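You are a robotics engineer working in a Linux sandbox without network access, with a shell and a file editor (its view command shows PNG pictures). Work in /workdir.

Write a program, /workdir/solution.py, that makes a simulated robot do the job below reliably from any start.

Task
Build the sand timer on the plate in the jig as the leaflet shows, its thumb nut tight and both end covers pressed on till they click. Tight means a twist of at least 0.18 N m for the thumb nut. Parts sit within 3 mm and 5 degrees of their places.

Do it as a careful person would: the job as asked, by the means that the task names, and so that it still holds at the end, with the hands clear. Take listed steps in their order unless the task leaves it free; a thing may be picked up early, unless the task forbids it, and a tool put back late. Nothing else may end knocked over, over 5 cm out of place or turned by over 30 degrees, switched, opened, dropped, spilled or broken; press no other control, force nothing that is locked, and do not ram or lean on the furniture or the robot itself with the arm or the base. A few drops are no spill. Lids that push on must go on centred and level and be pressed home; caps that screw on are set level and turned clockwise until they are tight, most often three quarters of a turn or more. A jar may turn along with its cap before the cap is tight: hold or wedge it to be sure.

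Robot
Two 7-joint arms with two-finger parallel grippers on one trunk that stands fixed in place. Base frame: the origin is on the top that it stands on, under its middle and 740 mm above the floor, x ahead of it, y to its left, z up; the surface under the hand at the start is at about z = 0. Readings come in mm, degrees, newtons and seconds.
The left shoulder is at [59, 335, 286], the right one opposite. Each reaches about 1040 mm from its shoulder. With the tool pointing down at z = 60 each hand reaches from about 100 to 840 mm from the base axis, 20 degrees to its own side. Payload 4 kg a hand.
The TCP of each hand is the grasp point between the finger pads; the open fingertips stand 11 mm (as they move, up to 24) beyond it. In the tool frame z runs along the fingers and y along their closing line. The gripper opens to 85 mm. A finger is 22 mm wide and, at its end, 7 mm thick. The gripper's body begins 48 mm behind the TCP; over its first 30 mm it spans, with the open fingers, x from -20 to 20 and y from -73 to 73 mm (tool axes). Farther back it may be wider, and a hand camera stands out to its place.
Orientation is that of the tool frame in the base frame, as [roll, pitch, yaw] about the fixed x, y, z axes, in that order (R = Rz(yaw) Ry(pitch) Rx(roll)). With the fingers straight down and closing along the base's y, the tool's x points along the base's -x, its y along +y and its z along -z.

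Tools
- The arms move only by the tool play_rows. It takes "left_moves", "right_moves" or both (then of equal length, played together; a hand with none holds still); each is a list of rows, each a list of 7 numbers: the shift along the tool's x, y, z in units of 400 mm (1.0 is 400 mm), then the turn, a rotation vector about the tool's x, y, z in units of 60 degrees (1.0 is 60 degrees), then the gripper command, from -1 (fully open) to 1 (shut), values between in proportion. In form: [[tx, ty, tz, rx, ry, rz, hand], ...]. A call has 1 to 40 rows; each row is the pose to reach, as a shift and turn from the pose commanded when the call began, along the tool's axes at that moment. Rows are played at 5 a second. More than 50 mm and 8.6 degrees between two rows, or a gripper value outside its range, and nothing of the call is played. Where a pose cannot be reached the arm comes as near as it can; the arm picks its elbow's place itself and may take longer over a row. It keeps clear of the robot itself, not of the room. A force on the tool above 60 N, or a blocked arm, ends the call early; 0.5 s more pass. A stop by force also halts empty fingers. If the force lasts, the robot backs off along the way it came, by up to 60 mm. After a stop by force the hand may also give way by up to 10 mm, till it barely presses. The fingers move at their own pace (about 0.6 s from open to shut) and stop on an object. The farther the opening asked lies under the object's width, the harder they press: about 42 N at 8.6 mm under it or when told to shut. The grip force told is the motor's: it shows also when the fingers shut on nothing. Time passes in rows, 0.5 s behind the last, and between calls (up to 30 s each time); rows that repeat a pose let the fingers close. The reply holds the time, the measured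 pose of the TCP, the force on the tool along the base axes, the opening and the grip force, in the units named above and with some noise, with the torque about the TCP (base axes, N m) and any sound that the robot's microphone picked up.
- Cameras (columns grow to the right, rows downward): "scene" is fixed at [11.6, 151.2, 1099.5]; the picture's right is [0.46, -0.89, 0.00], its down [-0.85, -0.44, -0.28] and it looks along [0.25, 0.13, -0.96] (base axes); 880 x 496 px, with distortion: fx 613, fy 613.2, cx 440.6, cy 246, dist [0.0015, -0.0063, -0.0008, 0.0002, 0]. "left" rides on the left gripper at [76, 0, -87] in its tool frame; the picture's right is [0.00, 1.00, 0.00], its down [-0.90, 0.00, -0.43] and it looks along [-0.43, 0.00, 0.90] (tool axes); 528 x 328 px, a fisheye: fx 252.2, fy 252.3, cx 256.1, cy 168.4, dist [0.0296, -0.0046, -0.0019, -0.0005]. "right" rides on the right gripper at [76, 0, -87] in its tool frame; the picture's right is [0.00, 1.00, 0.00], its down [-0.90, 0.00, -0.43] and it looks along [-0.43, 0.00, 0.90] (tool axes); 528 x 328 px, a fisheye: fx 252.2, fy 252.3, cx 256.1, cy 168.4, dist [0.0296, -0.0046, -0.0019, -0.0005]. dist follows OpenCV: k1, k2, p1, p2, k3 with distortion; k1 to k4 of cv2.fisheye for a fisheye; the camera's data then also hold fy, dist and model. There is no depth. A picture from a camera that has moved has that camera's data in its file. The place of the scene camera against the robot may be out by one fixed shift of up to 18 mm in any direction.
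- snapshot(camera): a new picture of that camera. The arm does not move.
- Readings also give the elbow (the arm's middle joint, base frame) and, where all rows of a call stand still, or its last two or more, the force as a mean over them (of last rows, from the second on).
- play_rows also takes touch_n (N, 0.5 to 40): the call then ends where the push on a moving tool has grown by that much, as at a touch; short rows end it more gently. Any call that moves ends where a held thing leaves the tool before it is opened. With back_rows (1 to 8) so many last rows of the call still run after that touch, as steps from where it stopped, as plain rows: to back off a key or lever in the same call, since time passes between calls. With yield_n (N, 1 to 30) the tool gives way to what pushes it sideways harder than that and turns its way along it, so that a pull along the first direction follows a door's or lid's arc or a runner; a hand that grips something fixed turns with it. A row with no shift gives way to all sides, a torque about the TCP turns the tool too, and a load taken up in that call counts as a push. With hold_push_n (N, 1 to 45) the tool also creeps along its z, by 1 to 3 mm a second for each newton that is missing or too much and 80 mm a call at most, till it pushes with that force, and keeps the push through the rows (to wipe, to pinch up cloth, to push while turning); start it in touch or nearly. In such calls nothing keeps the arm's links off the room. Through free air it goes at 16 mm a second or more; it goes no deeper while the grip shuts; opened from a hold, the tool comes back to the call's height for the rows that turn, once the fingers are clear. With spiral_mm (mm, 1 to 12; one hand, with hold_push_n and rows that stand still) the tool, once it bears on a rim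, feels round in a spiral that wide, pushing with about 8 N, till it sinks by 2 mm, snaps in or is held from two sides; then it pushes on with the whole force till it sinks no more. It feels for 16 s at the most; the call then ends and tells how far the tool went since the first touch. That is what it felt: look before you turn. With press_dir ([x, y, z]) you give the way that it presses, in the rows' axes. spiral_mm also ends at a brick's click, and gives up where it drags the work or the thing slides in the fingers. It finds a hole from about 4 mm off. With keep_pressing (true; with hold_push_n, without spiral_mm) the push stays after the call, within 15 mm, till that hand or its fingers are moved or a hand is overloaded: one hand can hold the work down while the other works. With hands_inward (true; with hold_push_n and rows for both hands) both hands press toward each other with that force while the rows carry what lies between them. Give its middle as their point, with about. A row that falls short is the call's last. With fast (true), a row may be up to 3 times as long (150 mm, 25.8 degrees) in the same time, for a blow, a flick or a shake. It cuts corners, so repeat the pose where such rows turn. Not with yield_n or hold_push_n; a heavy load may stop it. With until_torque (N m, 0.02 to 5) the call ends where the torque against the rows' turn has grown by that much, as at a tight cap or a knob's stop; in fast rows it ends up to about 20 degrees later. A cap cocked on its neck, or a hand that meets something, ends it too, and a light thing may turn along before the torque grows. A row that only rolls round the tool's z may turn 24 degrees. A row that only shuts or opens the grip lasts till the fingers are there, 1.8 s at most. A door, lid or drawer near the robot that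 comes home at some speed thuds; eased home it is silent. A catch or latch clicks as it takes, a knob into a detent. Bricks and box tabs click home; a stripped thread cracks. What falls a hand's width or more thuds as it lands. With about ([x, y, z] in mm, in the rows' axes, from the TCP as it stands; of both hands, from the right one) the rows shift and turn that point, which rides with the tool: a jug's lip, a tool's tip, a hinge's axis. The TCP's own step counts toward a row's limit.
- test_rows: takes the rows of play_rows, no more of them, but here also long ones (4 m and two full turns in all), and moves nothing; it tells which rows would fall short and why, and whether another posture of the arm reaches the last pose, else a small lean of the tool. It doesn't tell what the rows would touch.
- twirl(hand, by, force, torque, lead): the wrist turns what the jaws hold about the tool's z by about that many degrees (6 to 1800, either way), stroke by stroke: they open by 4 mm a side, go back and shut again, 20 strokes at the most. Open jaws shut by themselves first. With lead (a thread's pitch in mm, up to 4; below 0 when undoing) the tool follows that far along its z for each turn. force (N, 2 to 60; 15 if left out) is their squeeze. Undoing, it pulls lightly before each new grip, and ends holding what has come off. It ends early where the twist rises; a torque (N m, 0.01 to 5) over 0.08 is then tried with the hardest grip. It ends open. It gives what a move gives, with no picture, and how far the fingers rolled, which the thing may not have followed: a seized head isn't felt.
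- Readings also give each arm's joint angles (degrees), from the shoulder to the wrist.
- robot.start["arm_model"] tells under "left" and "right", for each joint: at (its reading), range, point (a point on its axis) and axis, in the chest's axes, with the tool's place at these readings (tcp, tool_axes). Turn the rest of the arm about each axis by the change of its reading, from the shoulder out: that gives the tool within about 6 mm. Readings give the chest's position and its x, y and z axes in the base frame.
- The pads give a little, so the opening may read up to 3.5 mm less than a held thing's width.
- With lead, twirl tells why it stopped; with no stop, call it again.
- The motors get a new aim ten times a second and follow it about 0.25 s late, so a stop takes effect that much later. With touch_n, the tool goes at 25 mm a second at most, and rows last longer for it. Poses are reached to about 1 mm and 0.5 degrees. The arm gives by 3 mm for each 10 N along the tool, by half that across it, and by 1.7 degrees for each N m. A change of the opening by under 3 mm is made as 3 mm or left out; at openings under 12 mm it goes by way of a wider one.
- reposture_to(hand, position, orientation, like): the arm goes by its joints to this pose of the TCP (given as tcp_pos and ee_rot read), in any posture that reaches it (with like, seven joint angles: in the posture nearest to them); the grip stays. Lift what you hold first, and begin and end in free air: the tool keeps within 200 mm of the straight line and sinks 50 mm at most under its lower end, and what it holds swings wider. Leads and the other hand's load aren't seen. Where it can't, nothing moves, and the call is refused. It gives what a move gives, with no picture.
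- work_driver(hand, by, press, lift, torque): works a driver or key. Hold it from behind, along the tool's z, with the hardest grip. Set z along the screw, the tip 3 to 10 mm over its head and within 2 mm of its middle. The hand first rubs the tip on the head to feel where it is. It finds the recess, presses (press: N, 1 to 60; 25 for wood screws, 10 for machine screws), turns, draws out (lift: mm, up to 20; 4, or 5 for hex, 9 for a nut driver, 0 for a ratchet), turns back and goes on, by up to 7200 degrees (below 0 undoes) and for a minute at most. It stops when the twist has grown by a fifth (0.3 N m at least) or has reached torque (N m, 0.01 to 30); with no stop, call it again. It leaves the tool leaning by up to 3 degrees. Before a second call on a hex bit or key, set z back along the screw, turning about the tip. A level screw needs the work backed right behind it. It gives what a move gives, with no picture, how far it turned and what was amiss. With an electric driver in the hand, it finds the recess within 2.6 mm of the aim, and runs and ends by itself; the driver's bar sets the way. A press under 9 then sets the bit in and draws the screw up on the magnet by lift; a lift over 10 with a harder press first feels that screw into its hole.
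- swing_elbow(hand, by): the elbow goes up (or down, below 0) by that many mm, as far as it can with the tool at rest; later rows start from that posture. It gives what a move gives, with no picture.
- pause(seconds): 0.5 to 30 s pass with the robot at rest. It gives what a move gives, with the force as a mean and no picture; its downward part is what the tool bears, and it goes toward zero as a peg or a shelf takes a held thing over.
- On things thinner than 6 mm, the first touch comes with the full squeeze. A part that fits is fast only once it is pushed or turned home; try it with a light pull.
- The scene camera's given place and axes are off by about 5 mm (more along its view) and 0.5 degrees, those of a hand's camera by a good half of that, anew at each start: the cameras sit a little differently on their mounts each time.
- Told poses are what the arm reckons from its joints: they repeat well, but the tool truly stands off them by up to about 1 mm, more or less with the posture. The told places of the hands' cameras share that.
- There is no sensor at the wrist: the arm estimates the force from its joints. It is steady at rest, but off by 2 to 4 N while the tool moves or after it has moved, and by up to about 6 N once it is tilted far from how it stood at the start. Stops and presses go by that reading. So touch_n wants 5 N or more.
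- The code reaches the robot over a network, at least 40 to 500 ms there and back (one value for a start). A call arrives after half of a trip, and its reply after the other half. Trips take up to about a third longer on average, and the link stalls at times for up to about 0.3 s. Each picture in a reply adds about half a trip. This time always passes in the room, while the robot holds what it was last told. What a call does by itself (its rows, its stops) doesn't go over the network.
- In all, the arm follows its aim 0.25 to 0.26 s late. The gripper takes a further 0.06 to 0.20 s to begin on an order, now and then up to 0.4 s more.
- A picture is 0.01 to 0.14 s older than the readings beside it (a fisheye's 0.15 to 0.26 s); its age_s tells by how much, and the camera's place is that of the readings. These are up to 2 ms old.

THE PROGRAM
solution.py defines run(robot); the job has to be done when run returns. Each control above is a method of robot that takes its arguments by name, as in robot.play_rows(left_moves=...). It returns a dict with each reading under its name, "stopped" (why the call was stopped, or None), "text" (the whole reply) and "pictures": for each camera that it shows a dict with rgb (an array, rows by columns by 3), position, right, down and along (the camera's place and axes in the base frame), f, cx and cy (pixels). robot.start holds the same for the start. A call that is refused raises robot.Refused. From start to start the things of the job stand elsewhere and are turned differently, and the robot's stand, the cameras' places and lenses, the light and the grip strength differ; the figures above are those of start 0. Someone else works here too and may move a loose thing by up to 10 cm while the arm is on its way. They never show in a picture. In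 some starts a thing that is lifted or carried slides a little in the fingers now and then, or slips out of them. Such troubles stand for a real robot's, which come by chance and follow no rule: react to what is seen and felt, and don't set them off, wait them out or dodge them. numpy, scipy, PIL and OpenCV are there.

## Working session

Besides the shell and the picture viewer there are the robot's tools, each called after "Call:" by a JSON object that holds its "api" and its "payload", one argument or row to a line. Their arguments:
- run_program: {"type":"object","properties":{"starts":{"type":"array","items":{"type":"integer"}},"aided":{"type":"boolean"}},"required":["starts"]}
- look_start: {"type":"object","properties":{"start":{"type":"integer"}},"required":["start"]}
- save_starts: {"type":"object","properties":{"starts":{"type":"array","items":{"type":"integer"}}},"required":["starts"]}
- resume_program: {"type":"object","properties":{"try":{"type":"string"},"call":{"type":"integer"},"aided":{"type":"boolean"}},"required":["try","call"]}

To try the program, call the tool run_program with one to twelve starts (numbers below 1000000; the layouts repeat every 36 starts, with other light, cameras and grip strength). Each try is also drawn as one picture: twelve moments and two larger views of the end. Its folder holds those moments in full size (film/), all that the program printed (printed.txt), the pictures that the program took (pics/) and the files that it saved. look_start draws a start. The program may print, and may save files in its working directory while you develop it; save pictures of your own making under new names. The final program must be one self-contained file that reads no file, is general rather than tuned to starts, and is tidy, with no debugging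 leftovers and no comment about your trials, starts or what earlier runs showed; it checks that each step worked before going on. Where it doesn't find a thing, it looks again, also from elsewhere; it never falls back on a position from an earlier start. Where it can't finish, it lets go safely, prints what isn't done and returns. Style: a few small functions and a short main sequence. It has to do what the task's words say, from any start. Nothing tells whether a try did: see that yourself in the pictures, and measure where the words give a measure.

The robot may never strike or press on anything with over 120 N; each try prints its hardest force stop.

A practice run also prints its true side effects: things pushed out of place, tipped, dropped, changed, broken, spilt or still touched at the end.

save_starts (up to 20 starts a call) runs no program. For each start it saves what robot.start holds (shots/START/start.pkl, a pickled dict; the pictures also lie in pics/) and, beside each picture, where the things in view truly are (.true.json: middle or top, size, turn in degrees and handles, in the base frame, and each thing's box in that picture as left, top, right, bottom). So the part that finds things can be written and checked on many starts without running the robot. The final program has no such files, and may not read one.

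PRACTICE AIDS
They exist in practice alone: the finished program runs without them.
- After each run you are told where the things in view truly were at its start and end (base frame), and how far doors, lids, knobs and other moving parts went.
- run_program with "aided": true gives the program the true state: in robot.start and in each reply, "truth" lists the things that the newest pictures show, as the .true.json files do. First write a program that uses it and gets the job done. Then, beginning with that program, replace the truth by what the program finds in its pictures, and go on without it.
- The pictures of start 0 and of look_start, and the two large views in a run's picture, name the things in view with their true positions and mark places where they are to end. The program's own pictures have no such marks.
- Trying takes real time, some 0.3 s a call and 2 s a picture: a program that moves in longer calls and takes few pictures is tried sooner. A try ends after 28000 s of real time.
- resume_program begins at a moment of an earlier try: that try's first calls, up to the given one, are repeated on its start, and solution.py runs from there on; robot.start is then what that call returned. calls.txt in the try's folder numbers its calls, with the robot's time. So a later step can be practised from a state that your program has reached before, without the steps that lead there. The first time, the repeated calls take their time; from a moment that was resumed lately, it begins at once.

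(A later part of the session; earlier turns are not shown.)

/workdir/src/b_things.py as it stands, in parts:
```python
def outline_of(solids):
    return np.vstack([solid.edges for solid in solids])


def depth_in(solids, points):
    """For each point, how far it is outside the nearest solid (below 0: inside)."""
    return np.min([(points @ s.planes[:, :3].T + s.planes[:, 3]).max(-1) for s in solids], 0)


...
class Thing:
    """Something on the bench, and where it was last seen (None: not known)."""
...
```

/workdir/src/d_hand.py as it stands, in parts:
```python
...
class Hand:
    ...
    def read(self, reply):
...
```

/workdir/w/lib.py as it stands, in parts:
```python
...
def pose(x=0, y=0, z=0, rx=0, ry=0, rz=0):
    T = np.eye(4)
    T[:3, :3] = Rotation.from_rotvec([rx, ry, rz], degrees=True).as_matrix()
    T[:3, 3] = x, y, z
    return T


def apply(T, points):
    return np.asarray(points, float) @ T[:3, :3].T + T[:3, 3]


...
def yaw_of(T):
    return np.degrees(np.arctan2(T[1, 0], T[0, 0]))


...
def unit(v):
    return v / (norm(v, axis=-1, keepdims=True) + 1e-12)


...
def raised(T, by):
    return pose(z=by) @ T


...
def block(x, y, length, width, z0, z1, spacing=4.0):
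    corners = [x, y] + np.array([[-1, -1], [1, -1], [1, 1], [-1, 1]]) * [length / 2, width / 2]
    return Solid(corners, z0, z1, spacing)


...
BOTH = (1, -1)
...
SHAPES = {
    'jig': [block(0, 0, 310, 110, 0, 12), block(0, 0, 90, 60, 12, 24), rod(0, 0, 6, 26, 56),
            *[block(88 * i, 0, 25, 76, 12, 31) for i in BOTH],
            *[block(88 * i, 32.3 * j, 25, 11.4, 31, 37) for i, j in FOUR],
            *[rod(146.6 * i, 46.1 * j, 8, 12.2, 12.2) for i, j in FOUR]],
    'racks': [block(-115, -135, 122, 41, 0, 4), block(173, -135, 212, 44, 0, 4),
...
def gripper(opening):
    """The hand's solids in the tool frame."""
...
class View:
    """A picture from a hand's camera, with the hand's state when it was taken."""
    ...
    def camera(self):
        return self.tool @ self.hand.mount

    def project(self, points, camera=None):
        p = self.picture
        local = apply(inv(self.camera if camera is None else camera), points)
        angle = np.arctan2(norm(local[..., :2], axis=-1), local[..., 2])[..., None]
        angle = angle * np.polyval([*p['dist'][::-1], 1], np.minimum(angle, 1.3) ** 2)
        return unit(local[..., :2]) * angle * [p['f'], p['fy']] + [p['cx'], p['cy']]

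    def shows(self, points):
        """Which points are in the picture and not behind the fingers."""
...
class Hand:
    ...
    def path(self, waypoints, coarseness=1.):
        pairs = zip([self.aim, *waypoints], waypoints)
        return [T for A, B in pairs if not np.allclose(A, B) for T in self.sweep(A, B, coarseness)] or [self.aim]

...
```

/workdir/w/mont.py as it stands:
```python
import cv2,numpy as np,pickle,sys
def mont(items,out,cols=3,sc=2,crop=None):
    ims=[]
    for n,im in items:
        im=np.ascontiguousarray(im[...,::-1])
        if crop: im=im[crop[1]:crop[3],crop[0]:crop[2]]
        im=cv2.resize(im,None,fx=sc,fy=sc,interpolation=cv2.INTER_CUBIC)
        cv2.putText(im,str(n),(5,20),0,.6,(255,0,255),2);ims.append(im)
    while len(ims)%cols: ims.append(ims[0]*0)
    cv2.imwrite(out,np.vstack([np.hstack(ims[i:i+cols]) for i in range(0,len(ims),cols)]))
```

```bash
cd /workdir && mkdir -p data && for d in runs/01[345]_start*; do s=${d##*start}; cp $d/survey.pkl data/survey$s.pkl; done
cat > w/data.py <<'E'
import sys,pickle,json,glob,types;sys.path.insert(0,'w')
import numpy as np
from lib import *
from mont import mont
np.set_printoptions(precision=2,suppress=True,linewidth=170)
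NAMES={'wall plate':'jig','spacer disc':'disc','scale board':'board','brass washer':'washer','thumb nut':'nut','sand glass':'glass','end cover':'cover','leaflet':'leaflet'}
def views(s):
    V,m=pickle.load(open(f'data/survey{s}.pkl','rb'))
    return [View(p,types.SimpleNamespace(pose=T,opening=o,mount=m[side])) for tag,p,T,o,side in V]
def truth(s):
    out={}
    for f in glob.glob(f'shots/{s}/pics/*.true.json'):
        for t in json.load(open(f))['things']:
            if t['name'] not in NAMES: continue
            k=NAMES[t['name']];z=0 if k=='jig' else t['centre'][2] if k=='glass' else t['foot_top_z'][0]
            T=pose(*t['centre'][:2],z,rz=t['yaw']);L=out.setdefault(k,[])
            if not any(norm(T[:3,3]-U[:3,3])<5 for U in L): L.append(T)
    return out
E
cat > w/t.py <<'E'
from data import *
xs,ys=np.meshgrid(np.arange(960,-20,-3.),np.arange(750,-500,-3.),indexing='ij');P=np.dstack([xs,ys,0*xs+8])
items=[]
for s in map(int,sys.argv[1].split(',')):
  acc=np.zeros(P.shape);W=np.zeros(xs.shape)
  for v in views(s):
    uv=v.project(P).astype('float32');ok=v.shows(P.reshape(-1,3)).reshape(xs.shape)
    w=ok*(unit(v.camera[:3,3]-P)[...,2])**12;acc+=w[...,None]*cv2.remap(v.image,uv[...,0],uv[...,1],1);W+=w
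  items.append((s,(acc/(W[...,None]+1e-12)).astype('uint8')))
mont(items,'w/a.png',4,1)
E
python3 w/t.py 1,2,3,5,7,9,13,14,16,19,21,24,28,30,31,35
```

```text
(no output)
```

View /workdir/w/a.png

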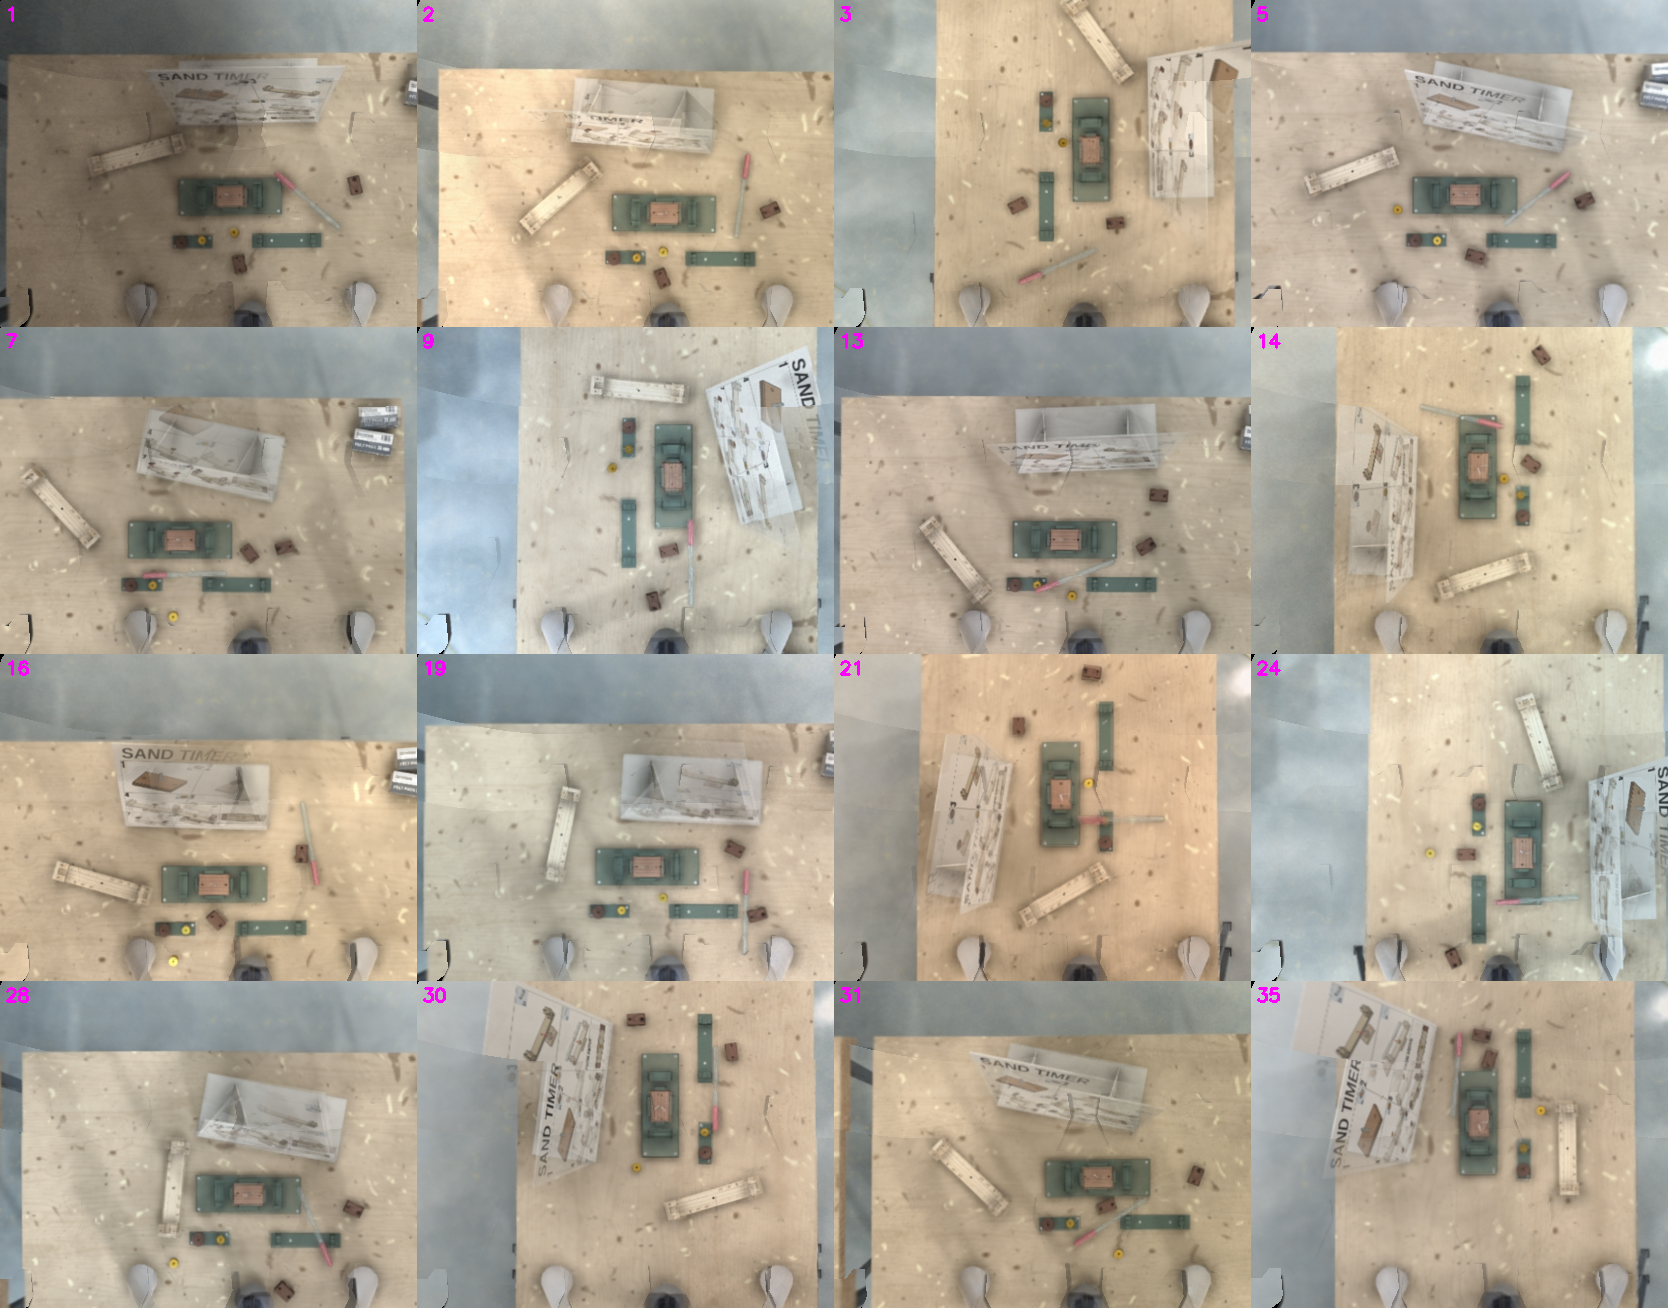

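```bash
cd /workdir && cat > w/stats.py <<'E'
from data import *
import collections
def feat(im):
    l=np.log(im+4);return np.stack([l.mean(-1),l[...,0]-l[...,1],l[...,1]-l[...,2]],-1)
def samp(v,P):
    ok=v.shows(P);uv=v.project(P[ok]).astype('float32')
    return cv2.remap(v.image,uv[None,:,0],uv[None,:,1],1)[0] if ok.sum()>len(P)*.8 else None
ring=lambda r,z:np.array([[r*np.cos(a),r*np.sin(a),z] for a in np.arange(12)*np.pi/6])
line=lambda a,b,y,z:np.array([[x,y,z] for x in np.linspace(a,b,10)])
probes={'jig':('jig',np.r_[line(110,140,20,12),line(-110,-140,-20,12)]),'plate':('jig',line(-25,25,17,26)),'disc':('disc',ring(12,6)),'washer':('washer',ring(7.5,3)),'nut':('nut',ring(7.5,11)),'cover':('cover',line(-11,11,0,17)),
 'board':('board',np.r_[line(-90,-15,5,12),line(15,90,-5,12)]),'sand':('glass',line(65,115,0,0)),'clear':('glass',line(-110,-30,0,0)),'leaflet':('leaflet',np.array([[x,-96+134*t,265*t] for x in(-203,-100,0,100,203) for t in(.03,.5,.95)]))}
S=collections.defaultdict(list)
for s in range(36):
    tr=truth(s);V=views(s)
    g=np.array([[x,y,0] for x in range(120,560,20) for y in range(-250,250,20)],float)
    for half in(V[:4],V[4:]):
        tint=np.median(np.vstack([feat(samp(v,g[v.shows(g)])) for v in half]),0);S['tint'].append(tint)
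        for v in half:
            for k,(kind,P) in probes.items():
                for T in tr.get(kind,[]):
                    c=samp(v,apply(T,P));d=unit(v.camera[:3,3]-T[:3,3])[2]
                    if c is None or d<.75: continue
                    r=apply(T,ring(130 if k in('jig','plate') else 70,0))*[1,1,0];r=r[v.shows(r)]
                    if len(r)<4: continue
                    b=np.percentile(feat(samp(v,r))[:,0],65)
                    S[k].append(np.median(feat(c),0)-[b,*tint[1:]])
for k,a in S.items(): print(k.ljust(8),len(a),*[np.percentile(np.array(a)[:,i],[2,10,50,90,98]) for i in range(3)])
import matplotlib;matplotlib.use('Agg');import matplotlib.pyplot as plt
f,ax=plt.subplots(1,2,figsize=(15,7))
for k,a in S.items():
    if k=='tint':continue
    a=np.array(a);ax[0].plot(a[:,1],a[:,2],'.',ms=3,label=k);ax[1].plot(a[:,1],a[:,0],'.',ms=3)
ax[0].legend();ax[0].grid();ax[1].grid();plt.tight_layout();plt.savefig('w/a.png',dpi=80)
E
python3 w/stats.py
```

```text
tint     72 [4.95 4.99 5.11 5.21 5.33] [0.   0.04 0.09 0.13 0.16] [0.08 0.1  0.15 0.19 0.21]
jig      127 [-0.49 -0.45 -0.37 -0.28 -0.25] [-0.18 -0.17 -0.16 -0.14 -0.11] [-0.05 -0.04 -0.03 -0.02 -0.01]
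plate    139 [-0.29 -0.26 -0.2  -0.12 -0.08] [0.1  0.11 0.13 0.14 0.17] [-0.    0.    0.01  0.02  0.02]
disc     123 [-0.79 -0.74 -0.68 -0.62 -0.58] [0.09 0.11 0.13 0.15 0.18] [-0.05 -0.04 -0.02 -0.01  0.  ]
washer   123 [-0.83 -0.73 -0.36 -0.04  0.07] [-0.06 -0.02  0.08  0.12  0.16] [-0.    0.29  0.51  0.61  0.68]
nut      113 [-0.8  -0.73 -0.29  0.08  0.14] [-0.07 -0.02  0.12  0.16  0.18] [0.33 0.41 0.64 0.76 0.82]
cover    238 [-0.71 -0.68 -0.6  -0.52 -0.46] [0.13 0.14 0.15 0.16 0.18] [-0.02 -0.02 -0.    0.01  0.02]
board    95 [0.08 0.12 0.17 0.21 0.24] [-0.08 -0.03 -0.02 -0.01 -0.  ] [-0.05 -0.03 -0.02 -0.01 -0.01]
sand     120 [-0.4  -0.26 -0.12 -0.04  0.02] [0.2  0.24 0.29 0.34 0.36] [-0.19 -0.18 -0.17 -0.14 -0.09]
clear    120 [-0.18 -0.11 -0.04  0.03  0.08] [-0.13 -0.09 -0.08 -0.06 -0.02] [-0.09 -0.08 -0.07 -0.04 -0.02]
leaflet  13 [-0.1  -0.1  -0.05  0.    0.02] [-0.05 -0.05 -0.04 -0.02  0.  ] [-0.09 -0.07 -0.06 -0.05 -0.03]Traceback (most recent call last):
  File "/workdir/w/stats.py", line 28, in <module>
    import matplotlib;matplotlib.use('Agg');import matplotlib.pyplot as plt
    ^^^^^^^^^^^^^^^^^
ModuleNotFoundError: No module named 'matplotlib'
```

```bash
cd /workdir && cat > src/c_find.py <<'E'


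# ---------------------------------------------------------------- finding things

# Hue against the table's (log red/green, log green/blue), and how far it may stray.
HUES = {'green': (-.16, -.03, .05), 'brown': (.145, -.01, .045), 'brass': (.09, .45, .16), 'pink': (.27, -.15, .07),
        'paper': (-.05, -.08, .03), 'pale': (-.015, -.015, .035), 'clear': (-.09, -.08, .05)}
# What each thing shows from above (colour, patch, weight), and after what turn it looks the same.
LOOKS = {
    'jig': ([('green', SHAPES['jig'] + SHAPES['racks'], 1)], 360),
    'leaflet': ([('paper', SHAPES['leaflet'], 1)], 180),
    'disc': ([('brown', SHAPES['disc'], 1)], 1),
    'washer': ([('brass', SHAPES['washer'], 1)], 1),
    'nut': ([('brass', SHAPES['nut'], 1)], 1),
    'cover': ([('brown', SHAPES['cover'], 1)], 180),
    'board': ([('pale', SHAPES['board'], 1)], 180),
    'glass': ([('pink', [block(88, 0, 74, 14, 0, 9)], .7), ('clear', [block(-40, 0, 172, 15, 0, 9)], .5)], 360),
}


def hues(image):
    return -np.diff(np.log(image + 4), axis=-1)


def table_hue(views):
    """The hue of the bare table in front of the robot."""
    points = np.array(list(itertools.product(range(120, 560, 15), range(-250, 250, 15), [0])), float)
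    pixels = [view.project(points[view.shows(points)]).astype(int) for view in views]
    return np.median(np.vstack([hues(view.image[p[:, 1], p[:, 0]]) for view, p in zip(views, pixels)]), 0)


def likeness(view, colour):
    """For each pixel, how much it is of that colour (0 to 1)."""
    hue, light = hues(view.image) - view.hand.table_hue, np.log(view.image + 4).mean(-1)
    *middle, spread = HUES[colour]
    like = np.exp(-.5 * (norm(np.minimum(hue, .45) - middle, axis=-1) / spread) ** 2)
    if colour in ('pale', 'brown'):
        wood, blur = np.exp(-.5 * (norm(hue, axis=-1) / .03) ** 2), 15000 / view.camera[2, 3]
        light -= cv2.GaussianBlur(wood * light, (0, 0), blur) / (cv2.GaussianBlur(wood, (0, 0), blur) + 1e-9)
        like *= np.clip(.3 + light / .16 if colour == 'pale' else -.3 - light / .3, 0, 1)
    return like.astype(np.float32)


def usable(view, screens):
    """The pixels that show neither the fingers nor one of the screening things."""
    rows, columns = np.indices(view.image.shape[:2])
    mask = np.float32(np.hypot(columns - view.picture['cx'], rows - view.picture['cy']) < view.picture['f'])
    for T, solids in [(view.tool, gripper(view.opening))] + [(t.pose, t.solids) for t in screens]:
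        for solid in solids:
            hull = cv2.convexHull(np.int32(view.project(apply(T, solid.edges[:, :3]))))
            cv2.fillConvexPoly(mask, hull, 0)
    return cv2.erode(mask, np.ones((7, 7)))


def from_above(views, colours, grid, screens):
    """The views' likeness to each colour, laid on a level grid of points."""
    total, weights = np.zeros((len(colours), *grid.shape[:2])), 1e-12
    for view in views:
        pixels, rays = np.float32(view.project(grid)), view.camera[:3, 3] - grid
        layers = [cv2.remap(layer, pixels, None, cv2.INTER_LINEAR)
                  for layer in [usable(view, screens)] + [likeness(view, colour) for colour in colours]]
        weight = layers[0] * unit(rays)[..., 2] ** 6 * 1e5 / (rays ** 2).sum(-1)
        total, weights = total + weight * layers[1:], weights + weight
    return np.float32(total / weights)


def stencil(solids, yaw, step, reach):
    """Weights that add up what lies on the patch and take off what lies round it."""
    line = np.arange(-reach, reach + 1) * step
    points = np.dstack([*np.meshgrid(line, line, indexing='ij'), np.full((len(line),) * 2, 2.)])
    depth = depth_in([s for s in solids if s.edges[:, 2].min() < 2], apply(pose(rz=-yaw), points))
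    on, around = np.clip(.5 - depth / step, 0, 1), (depth > step) & (depth < 7 * step)
    return np.float32(on / on.sum() - around / around.sum())


def spots(views, kind, middle, span, screens=()):
    """Level poses near middle at which the colours look like a thing of that kind, with scores."""
    patches, period = LOOKS[kind]
    radius = norm(outline_of([s for _, solids, _ in patches for s in solids])[:, :2], axis=1).max()
    step = np.clip(radius / 45, 2, 5)
    line = np.arange(-span - radius, span + radius, step)
    grid = np.dstack([*np.meshgrid(line + middle[0], line + middle[1], indexing='ij'), np.full((len(line),) * 2, 14.)])
    maps = from_above(views, [colour for colour, _, _ in patches], grid, screens)
    yaws = np.arange(0, period, min(12, 170 * step / radius))
    scores = np.array([sum(weight * cv2.filter2D(layer, -1, stencil(solids, yaw, step, int(radius / step) + 7))
                           for layer, (_, solids, weight) in zip(maps, patches)) for yaw in yaws])
    best = scores.max(0) * (abs(grid[..., :2] - middle[:2]).max(-1) < span)
    while best.max() > .12:
        at = np.unravel_index(best.argmax(), best.shape)
        yield pose(*grid[at][:2], rz=yaws[scores[:, at[0], at[1]].argmax()]), best[at]
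        best[norm(grid - grid[at], axis=-1) < max(radius * .8, 20)] = 0


def resting(part, T, supports):
    """The level pose T, lowered till the part lies on the table or on the supports."""
    xs = np.linspace(.01, 1, 25) * (125 if part.kind in ('glass', 'board') else 4)
    heights = np.arange(0, 90.)
    ground = []
    for way in BOTH:
        columns = apply(T, np.dstack([*np.meshgrid(way * xs, [0.], indexing='ij'), 0 * xs[:, None]])) + np.outer(heights, [0, 0, 1])
        inside = [depth_in(t.solids, apply(inv(t.pose), columns)) < .01 for t in supports]
        ground.append((np.any(inside, 0) * heights).max(1))
    slopes = (ground[0][:, None] - ground[1]) / (xs[:, None] + xs)
    levels = ground[1] + slopes * xs
    at = np.unravel_index(levels.argmax(), levels.shape)
    pitch = -np.degrees(np.arctan(slopes[at])) * (xs[-1] > 5)
    return raised(T, levels[at] + 9 * (part.kind == 'glass')) @ pose(ry=pitch)
E
cat src/a_geom.py src/b_things.py src/c_find.py src/d_hand.py src/e_plan.py > w/lib.py
python3 - <<'E'
s=open('w/data.py').read()
s=s.replace("""    return [View(p,types.SimpleNamespace(pose=T,opening=o,mount=m[side])) for tag,p,T,o,side in V]
""","""    H={k:types.SimpleNamespace(mount=m[k]) for k in m};out=[]
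    for tag,p,T,o,side in V:
        H[side].pose,H[side].opening=T,o;out.append(View(p,H[side]))
    for h in H.values(): h.table_hue=table_hue([v for v in out if v.hand is h])
    return out
""")
open('w/data.py','w').write(s)
E
cat > w/t.py <<'E'
from data import *
import time
from multiprocessing import Pool
def one(s):
    cv2.setNumThreads(1)
    V=views(s);tr=truth(s);out=f'{s:2d}';t0=time.time()
    lf=Thing('leaflet');lf.pose=tr['leaflet'][0]
    for kind in sys.argv[1].split(','):
        c=list(itertools.islice(spots(V,kind,np.array([480,100.]),620,[] if kind in('jig','leaflet') else [lf]),4));out+=f' | {kind[:2]}'
        for T,sc in c:
            U=min(tr.get(kind,[pose(x=9999)]),key=lambda U:norm((U-T)[:2,3]));e=norm((U-T)[:2,3]);per=LOOKS[kind][1]
            a=abs((yaw_of(T)-yaw_of(U)+per/2)%per-per/2)
            out+=f' {sc:.2f}'+(f'({e:.0f},{a:.0f})' if e<(60 if kind in('leaflet','board','glass') else 12) else '')
    return out+f' {time.time()-t0:.0f}s'
with Pool(2) as p:
    for o in p.imap(one,range(36)): print(o)
E
OMP_NUM_THREADS=1 python3 w/t.py jig,leaflet,board,glass
```

```text
 0 | ji 0.48(0,1) 0.13 | le 0.60(4,1) 0.35 0.31 0.20 | bo 0.42(4,1) 0.34 0.31 0.31 | gl 0.64(5,2) 0.41 0.21 0.21 14s
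 1 | ji 0.42(0,1) | le 0.55(2,2) 0.33 0.31 0.15 | bo 0.58(5,1) 0.32 0.32 0.31 | gl 0.79(4,0) 0.44 0.28 0.18 13s
 2 | ji 0.48(0,1) 0.13 0.13 | le 0.68(4,1) 0.29 0.29 0.17 | bo 0.36(7,2) 0.36 0.30 0.29 | gl 0.77(1,0) 0.45 0.27 0.18 14s
 3 | ji 0.51(5,1) 0.14 | le 0.62(10,1) 0.43 0.35 0.19 | bo 0.59(3,2) 0.35 0.34 0.33 | gl 0.87(4,0) 0.54 0.29 0.18 14s
 4 | ji 0.48(0,1) 0.13 | le 0.67(5,1) 0.34 0.34 0.19 | bo 0.57(2,2) 0.32 0.31 0.29 | gl 0.76(5,2) 0.47 0.27 0.20 15s
 5 | ji 0.46(5,1) | le 0.70(2,0) 0.37 0.35 0.20 | bo 0.59(4,1) 0.32 0.31 0.31 | gl 0.77(3,1) 0.49 0.26 0.19 15s
 6 | ji 0.49(5,1) 0.13 | le 0.71(2,0) 0.30 0.30 0.20 | bo 0.57(6,2) 0.34 0.33 0.33 | gl 0.82(4,1) 0.49 0.27 0.19 15s
 7 | ji 0.46(5,1) 0.12 | le 0.69(2,0) 0.30 0.29 0.22 | bo 0.55(3,1) 0.32 0.32 0.29 | gl 0.79(4,1) 0.45 0.28 0.19 15s
 8 | ji 0.47(5,1) 0.13 | le 0.51(2,2) 0.28 0.23 0.14 | bo 0.56(3,1) 0.36 0.33 0.32 | gl 0.77(3,0) 0.50 0.25 0.16 14s
 9 | ji 0.45(7,1) 0.12 | le 0.56(8,3) 0.38 0.33 0.17 | bo 0.54(4,1) 0.36 0.31 0.31 | gl 0.84(6,1) 0.54 0.28 0.20 14s
10 | ji 0.45(0,1) 0.13 | le 0.68(1,2) 0.35 0.32 0.20 | bo 0.55(4,1) 0.35 0.33 0.33 | gl 0.75(3,2) 0.49 0.20 0.20 14s
11 | ji 0.45(5,2) 0.13 | le 0.61(1,2) 0.28 0.27 0.12 | bo 0.57(5,0) 0.31 0.29 0.29 | gl 0.75(4,1) 0.48 0.27 0.16 13s
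12 | ji 0.47(5,1) 0.13 | le 0.65(8,1) 0.35 0.30 0.18 | bo 0.58(5,1) 0.35 0.34 0.33 | gl 0.77(5,0) 0.48 0.26 0.20 13s
13 | ji 0.46(5,1) 0.13 | le 0.66(1,1) 0.32 0.30 0.20 | bo 0.57(4,1) 0.34 0.33 0.33 | gl 0.73(2,0) 0.41 0.29 0.18 13s
14 | ji 0.46(0,0) | le 0.43(2,1) 0.27 0.25 0.15 | bo 0.55(6,2) 0.35 0.29 0.29 | gl 0.72(3,0) 0.46 0.24 0.19 14s
15 | ji 0.45(5,1) 0.13 | le 0.69(3,0) 0.32 0.30 0.16 | bo 0.54(7,1) 0.38 0.31 0.31 | gl 0.50(5,0) 0.33 0.17 0.16 14s
16 | ji 0.49(5,1) 0.13 | le 0.54(2,1) 0.31 0.25 0.18 | bo 0.59(3,2) 0.36 0.33 0.29 | gl 0.71(6,1) 0.43 0.23 0.18 13s
17 | ji 0.48(5,1) 0.13 | le 0.49(6,1) 0.32 0.26 0.18 | bo 0.58(43,0) 0.43 0.40 0.35 | gl 0.70(1,1) 0.41 0.25 0.20 13s
18 | ji 0.47(0,1) | le 0.65(4,0) 0.40 0.35 0.20 | bo 0.54(2,0) 0.35 0.33 0.32 | gl 0.73(1,1) 0.46 0.24 0.20 13s
19 | ji 0.47(5,1) 0.14 | le 0.70(4,2) 0.32 0.25 0.18 | bo 0.57(3,2) 0.33 0.29 0.28 | gl 0.72(6,1) 0.44 0.23 0.20 13s
20 | ji 0.48(5,1) 0.15 | le 0.48(5,2) 0.29 0.26 0.19 | bo 0.45(4,1) 0.28 0.25 0.19 | gl 0.48(7,2) 0.42 0.22 0.22 12s
21 | ji 0.48(0,0) 0.13 | le 0.53(5,3) 0.30 0.28 | bo 0.59(5,1) 0.37 0.32 0.32 | gl 0.59(5,1) 0.36 0.34 0.31 12s
22 | ji 0.47(7,1) 0.13 | le 0.61(3,1) 0.38 0.34 0.17 | bo 0.62(7,1) 0.36 0.33 0.28 | gl 0.64(1,1) 0.40 0.22 0.18 14s
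23 | ji 0.45(5,2) | le 0.65(4,1) 0.29 0.28 0.17 | bo 0.60(3,1) 0.31 0.30 0.28 | gl 0.66(9,1) 0.39 0.23 0.21 13s
24 | ji 0.46(7,1) 0.13 | le 0.48(14,2) 0.36 0.28 0.16 | bo 0.54(6,1) 0.35 0.33 0.32 | gl 0.80(7,1) 0.51 0.25 0.17 13s
25 | ji 0.37(5,1) 0.13 | le 0.29(32,1) 0.17 0.15 0.15 | bo 0.29 0.27 0.27 0.27 | gl 0.71(6,2) 0.48 0.20 0.18 14s
26 | ji 0.47(7,1) 0.12 | le 0.60(6,1) 0.29 0.25 0.18 | bo 0.59(6,0) 0.34 0.31 0.30 | gl 0.60(9,1) 0.37 0.21 0.19 10s
27 | ji 0.47(5,1) 0.12 | le 0.64(2,0) 0.29 0.26 0.18 | bo 0.54(3,0) 0.35 0.33 0.30 | gl 0.63(4,1) 0.47 0.18 0.17 13s
28 | ji 0.47(7,2) 0.12 | le 0.74(5,1) 0.34 0.32 0.19 | bo 0.53(51,1) 0.43 0.34 0.31 | gl 0.75(7,1) 0.54 0.24 0.18 10s
29 | ji 0.50(7,1) 0.14 | le 0.71(6,1) 0.33 0.31 0.17 | bo 0.56(9,2) 0.32 0.31 0.28 | gl 0.80(2,1) 0.51 0.24 0.19 11s
30 | ji 0.48(0,0) 0.13 | le 0.53(4,3) 0.48 0.31 0.25 | bo 0.54(7,0) 0.34 0.29 0.25 | gl 0.74(3,1) 0.40 0.28 0.23 12s
31 | ji 0.46(0,1) | le 0.62(4,0) 0.35 0.30 0.15 | bo 0.59(5,1) 0.40 0.28 0.27 | gl 0.71(4,1) 0.42 0.27 0.18 13s
32 | ji 0.47(5,1) 0.12 | le 0.67(3,1) 0.35 0.34 0.18 | bo 0.52(5,1) 0.33 0.32 0.31 | gl 0.79(3,1) 0.45 0.28 0.20 13s
33 | ji 0.46(0,1) | le 0.70(2,2) 0.31 0.31 0.19 | bo 0.61(5,0) 0.36 0.34 0.33 | gl 0.74(4,1) 0.43 0.27 0.21 14s
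34 | ji 0.46(7,1) 0.12 | le 0.67(6,1) 0.34 0.30 0.15 | bo 0.57(5,1) 0.34 0.31 0.31 | gl 0.72(6,1) 0.48 0.20 0.20 15s
35 | ji 0.48(0,0) 0.13 | le 0.47 0.38(5,1) 0.33 0.26 | bo 0.60(4,1) 0.32 0.31 0.31 | gl 0.78(2,0) 0.48 0.26 0.26 15s
```

```bash
cd /workdir && OMP_NUM_THREADS=1 python3 w/t.py disc,cover,nut | cut -c1-140; cat > w/t2.py <<'E'
from data import *
xs,ys=np.meshgrid(np.arange(1060,-20,-4.),np.arange(750,-550,-4.),indexing='ij');P=np.dstack([xs,ys,0*xs+14])
items=[]
for s in map(int,sys.argv[1].split(',')):
  V=views(s);items.append((s,cv2.resize(V[1].picture['rgb'],xs.shape[::-1])));items.append((s,cv2.resize(V[0].picture['rgb'],xs.shape[::-1])))
  for m in from_above(V,sys.argv[2].split(','),P,[]): items.append((s,np.dstack([m*255]*3).astype('uint8')))
mont(items,'w/a.png',2+len(sys.argv[2].split(',')),1)
E
python3 w/t2.py 25,2,17,35 pale,paper
```

```text
 0 | di 0.68 0.66 0.62(2,0) 0.40 | co 0.79(3,4) 0.78(4,2) 0.44 0.28 | nu 0.77(4,0) 0.74 4s
 1 | di 0.63 0.59(1,0) 0.56 0.44 | co 0.74(4,4) 0.66(3,3) 0.42 0.28 | nu 0.86 0.73(2,0) 4s
 2 | di 0.65 0.64(1,0) 0.61 0.40 | co 0.76(2,2) 0.72(2,4) 0.46 0.28 | nu 0.84 0.70(4,0) 3s
 3 | di 0.65 0.64(2,0) 0.60 0.36 | co 0.73(2,5) 0.70(2,5) 0.47 0.26 | nu 0.79 0.76(1,0) 4s
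 4 | di 0.66 0.64(4,0) 0.58 0.37 | co 0.75(4,1) 0.68(2,6) 0.47 0.27 | nu 0.84(1,0) 0.67 4s
 5 | di 0.66 0.66 0.64(5,0) 0.51 | co 0.82(6,1) 0.81(3,1) 0.45 0.33 | nu 0.84 0.79(6,0) 4s
 6 | di 0.70(4,0) 0.65 0.62 0.40 | co 0.78(4,0) 0.72(3,3) 0.49 0.28 | nu 0.86 0.83(3,0) 4s
 7 | di 0.71(1,0) 0.66 0.64 0.39 | co 0.75(3,2) 0.75(4,4) 0.50 0.28 | nu 0.83 0.72(6,0) 4s
 8 | di 0.67(3,0) 0.65 0.64 0.36 | co 0.73(1,3) 0.72(4,4) 0.48 0.27 | nu 0.82(6,0) 0.82 4s
 9 | di 0.63(2,0) 0.63 0.62 0.43 | co 0.75(5,2) 0.72(6,5) 0.45 0.29 | nu 0.73 0.68(4,0) 4s
10 | di 0.67 0.66 0.65(3,0) 0.41 | co 0.78(2,2) 0.77(2,6) 0.46 0.28 | nu 0.70 0.69(5,0) 5s
11 | di 0.68(4,0) 0.62 0.58 0.40 | co 0.70(3,6) 0.66(4,6) 0.49 0.26 | nu 0.74 0.69(5,0) 5s
12 | di 0.68 0.63(5,0) 0.63 0.31 | co 0.77(6,1) 0.70(6,6) 0.45 0.29 | nu 0.85(6,0) 0.84 5s
13 | di 0.68 0.67(3,0) 0.65 0.44 | co 0.82(4,0) 0.79(4,0) 0.47 0.31 | nu 0.83(5,0) 0.66 5s
14 | di 0.66 0.65(1,0) 0.59 0.40 | co 0.71(2,7) 0.70(2,2) 0.46 0.26 | nu 0.77 0.69(2,0) 5s
15 | di 0.64(2,0) 0.62 0.62 0.35 | co 0.72(2,2) 0.70(6,4) 0.46 0.28 | nu 0.82 0.79(7,0) 5s
16 | di 0.71(1,0) 0.63 0.61 0.40 | co 0.75(4,1) 0.69(2,1) 0.51 0.26 | nu 0.65 0.51(6,0) 5s
17 | di 0.67 0.66 0.64(1,0) 0.34 | co 0.77(4,0) 0.76(3,3) 0.45 0.29 | nu 0.83 0.80(6,0) 4s
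18 | di 0.70(2,0) 0.61 0.61 0.43 | co 0.74(2,4) 0.72(3,1) 0.50 0.28 | nu 0.76 0.75(2,0) 4s
19 | di 0.67(3,0) 0.64 0.57 0.39 | co 0.74(3,5) 0.69(3,1) 0.47 0.28 | nu 0.86 0.66(4,0) 4s
20 | di 0.60(1,0) 0.43 0.36 0.34 | co 0.51(4,2) 0.46(4,5) 0.46 0.22 | nu 0.74 0.59(2,0) 4s
21 | di 0.65(4,0) 0.56 0.54 0.37 | co 0.64(2,3) 0.63(1,3) 0.48 0.24 | nu 0.62(7,0) 0.17 4s
22 | di 0.65(6,0) 0.64 0.59 0.35 | co 0.72(6,4) 0.69(1,5) 0.47 0.27 | nu 0.78 0.73(8,0) 4s
23 | di 0.61(6,0) 0.56 0.54 0.40 | co 0.66(7,2) 0.62(7,3) 0.45 0.25 | nu 0.73 0.63(7,0) 0.15 4s
24 | di 0.69(5,0) 0.66 0.63 0.37 | co 0.75(3,1) 0.72(8,4) 0.49 0.29 | nu 0.73 0.53(5,0) 4s
25 | di 0.50 0.45(2,0) 0.31 0.19 | co 0.58(6,1) 0.34 0.22 0.22(2,4) | nu 0.77 0.58(8,0) 4s
26 | di 0.68(7,0) 0.66 0.54 0.39 | co 0.75(7,0) 0.65(5,3) 0.49 0.27 | nu 0.80 0.71(7,0) 4s
27 | di 0.64 0.62 0.61(1,0) 0.41 | co 0.75(7,4) 0.72(5,5) 0.45 0.29 | nu 0.81 0.78(6,0) 5s
28 | di 0.66(2,0) 0.64 0.64 0.43 | co 0.79(6,1) 0.76(5,5) 0.48 0.29 | nu 0.80 0.80(5,0) 5s
29 | di 0.69(7,0) 0.63 0.63 0.39 | co 0.76(1,3) 0.73(3,3) 0.49 0.27 | nu 0.79 0.59(8,0) 5s
30 | di 0.66(2,0) 0.65 0.64 0.41 | co 0.77(4,1) 0.76(2,4) 0.47 0.27 | nu 0.82 0.73(3,0) 5s
31 | di 0.65(3,0) 0.63 0.56 0.39 | co 0.71(3,3) 0.67(1,3) 0.47 0.28 | nu 0.76 0.71(5,0) 5s
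32 | di 0.68 0.65(5,0) 0.65 0.38 | co 0.77(2,2) 0.75(2,5) 0.46 0.28 | nu 0.78(4,0) 0.65 5s
33 | di 0.65 0.64 0.59(3,0) 0.43 | co 0.78(2,1) 0.75(4,3) 0.43 0.29 | nu 0.80 0.75(8,0) 5s
34 | di 0.69(5,0) 0.65 0.64 0.37 | co 0.75(6,4) 0.71(4,2) 0.49 0.28 | nu 0.77(5,0) 0.75 5s
35 | di 0.64 0.61 0.61(1,0) 0.38 | co 0.72(3,5) 0.68(3,6) 0.43 0.29 | nu 0.81(6,0) 0.70 5s
```

View /workdir/w/a.png

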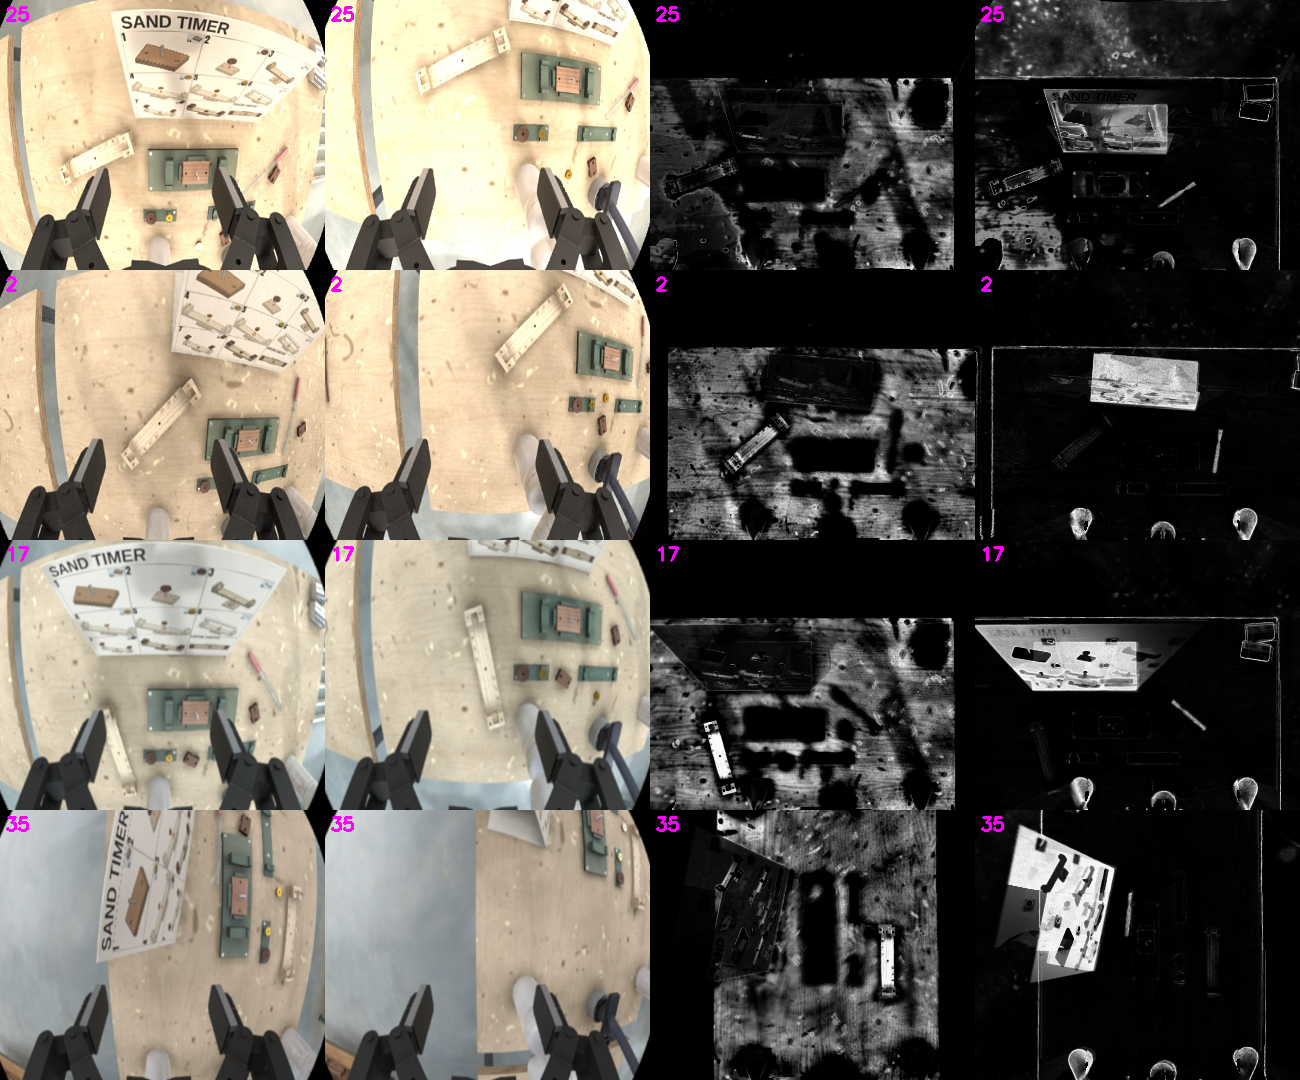

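```bash
cd /workdir && python3 - <<'E'
s=open('src/c_find.py').read()
s=s.replace("""    return np.median(np.vstack([hues(view.image[p[:, 1], p[:, 0]]) for view, p in zip(views, pixels)]), 0)
""","""    colours = np.vstack([view.image[p[:, 1], p[:, 0]] for view, p in zip(views, pixels)])
    return np.median(hues(colours[colours.max(1) < max(240, np.percentile(colours.max(1), 25))]), 0)
""")
s=s.replace("""    *middle, spread = HUES[colour]
""","""    if colour == 'edge':
        return np.float32(np.minimum(norm(np.gradient(light), axis=0) / .035, 1) * (norm(hue, axis=-1) < .17) * (light > light.mean() - .3))
    *middle, spread = HUES[colour]
""")
s=s.replace("""    'board': ([('pale', SHAPES['board'], 1)], 180),
""","""    'board': ([('pale', SHAPES['board'], .6), ('edge', [block(0, 27 * j, 280, 6, 0, 9) for j in BOTH], .6),
               ('edge', [block(123 * i, 0, 38, 56, 0, 9) for i in BOTH], .6)], 180),
""")
open('src/c_find.py','w').write(s)
E
cat src/a_geom.py src/b_things.py src/c_find.py src/d_hand.py src/e_plan.py > w/lib.py
cd w; python3 -c "
import os;os.chdir('..')
from data import *
for s in(17,28):print([T[:3,3] for T in truth(s)['board']])"; cd ..;  OMP_NUM_THREADS=1 python3 w/t.py board,cover | cut -c1-140 | awk 'NR%1==0' | paste - - | cut -c1-200
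```

```text
 0 | bo 0.57(3,1) 0.53 0.49 0.47 | co 0.79(3,4) 0.78(4,2) 0.44 0.28 8s	 1 | bo 0.58(4,1) 0.47 0.45 0.43 | co 0.74(4,4) 0.66(3,3) 0.42 0.28 8s
 2 | bo 0.45 0.45(16,2) 0.44 0.43 | co 0.76(2,2) 0.73(2,4) 0.46 0.28 9s	 3 | bo 0.63(18,2) 0.48 0.46 0.41 | co 0.73(2,5) 0.70(2,5) 0.47 0.26 8s
 4 | bo 0.60(4,2) 0.51 0.48 0.47 | co 0.75(4,1) 0.68(2,6) 0.47 0.27 8s	 5 | bo 0.64(5,1) 0.52 0.48 0.46 | co 0.82(6,1) 0.81(3,1) 0.45 0.33 8s
 6 | bo 0.62(6,2) 0.54 0.50 0.49 | co 0.78(4,0) 0.72(3,3) 0.49 0.28 7s	 7 | bo 0.57(17,1) 0.45 0.45 0.42 | co 0.75(3,2) 0.75(4,4) 0.50 0.28 8s
 8 | bo 0.60(10,1) 0.47 0.45 0.44 | co 0.73(1,3) 0.72(4,4) 0.48 0.27 6s	 9 | bo 0.58(3,1) 0.47 0.45 0.40 | co 0.75(5,2) 0.72(6,5) 0.45 0.29 6s
10 | bo 0.56(3,1) 0.54 0.47 0.46 | co 0.78(2,2) 0.77(2,6) 0.46 0.28 8s	11 | bo 0.58(7,0) 0.44 0.41 0.41 | co 0.70(3,6) 0.66(4,6) 0.49 0.26 7s
12 | bo 0.61(5,1) 0.50 0.47 0.43 | co 0.77(6,1) 0.70(6,6) 0.45 0.29 8s	13 | bo 0.54(8,1) 0.54 0.46 0.42 | co 0.82(4,0) 0.79(4,0) 0.47 0.31 8s
14 | bo 0.61(3,2) 0.43 0.40 0.37 | co 0.72(2,7) 0.71(2,2) 0.46 0.26 9s	15 | bo 0.55(7,1) 0.46 0.44 0.43 | co 0.72(2,2) 0.70(6,4) 0.46 0.28 8s
16 | bo 0.61(3,2) 0.46 0.44 0.42 | co 0.75(4,1) 0.69(2,1) 0.51 0.26 8s	17 | bo 0.66(11,0) 0.59 0.51 0.46 | co 0.77(4,0) 0.76(3,3) 0.45 0.29 9s
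18 | bo 0.58(2,0) 0.44 0.43 0.43 | co 0.74(2,4) 0.72(3,1) 0.50 0.28 8s	19 | bo 0.61(3,2) 0.46 0.45 0.45 | co 0.74(3,5) 0.69(3,1) 0.47 0.28 9s
20 | bo 0.50(3,3) 0.39 0.37 0.37 | co 0.51(4,2) 0.46(4,5) 0.46 0.22 8s	21 | bo 0.62(6,1) 0.41 0.40 0.39 | co 0.64(2,3) 0.64(1,3) 0.48 0.24 8s
22 | bo 0.64(7,1) 0.50 0.47 0.46 | co 0.72(6,4) 0.69(1,5) 0.47 0.27 9s	23 | bo 0.64(5,1) 0.47 0.45 0.44 | co 0.66(7,2) 0.62(7,3) 0.45 0.25 8s
24 | bo 0.61(8,1) 0.48 0.47 0.43 | co 0.75(3,1) 0.72(8,4) 0.49 0.29 8s	25 | bo 0.48 0.42 0.40 0.40 | co 0.62(6,1) 0.42 0.36(3,4) 0.24 8s
26 | bo 0.61(5,0) 0.47 0.46 0.44 | co 0.75(7,0) 0.65(5,3) 0.49 0.27 8s	27 | bo 0.55(2,0) 0.46 0.45 0.44 | co 0.75(7,4) 0.72(5,5) 0.45 0.29 9s
28 | bo 0.54(6,1) 0.45 0.45 0.44 | co 0.79(6,1) 0.76(5,5) 0.48 0.29 8s	29 | bo 0.60(12,2) 0.51 0.48 0.46 | co 0.76(1,3) 0.73(3,3) 0.48 0.27 9s
30 | bo 0.61(4,0) 0.40 0.39 0.39 | co 0.77(4,1) 0.76(2,4) 0.47 0.27 8s	31 | bo 0.62(4,1) 0.44 0.43 0.41 | co 0.71(3,3) 0.67(1,3) 0.47 0.28 8s
32 | bo 0.62(6,1) 0.49 0.47 0.46 | co 0.77(2,2) 0.75(2,5) 0.46 0.28 8s	33 | bo 0.60(5,0) 0.46 0.45 0.45 | co 0.78(2,1) 0.75(4,3) 0.43 0.29 8s
34 | bo 0.60(6,1) 0.51 0.44 0.41 | co 0.75(6,4) 0.71(4,2) 0.49 0.28 7s	35 | bo 0.65(4,1) 0.40 0.39 0.37 | co 0.72(3,5) 0.68(3,6) 0.43 0.29 6sTraceback (most recent call last):
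  File "<string>", line 4, in <module>
    for s in(17,28):print([T[:3,3] for T in truth(s)['board']])
                                            ^^^^^
NameError: name 'truth' is not defined
```

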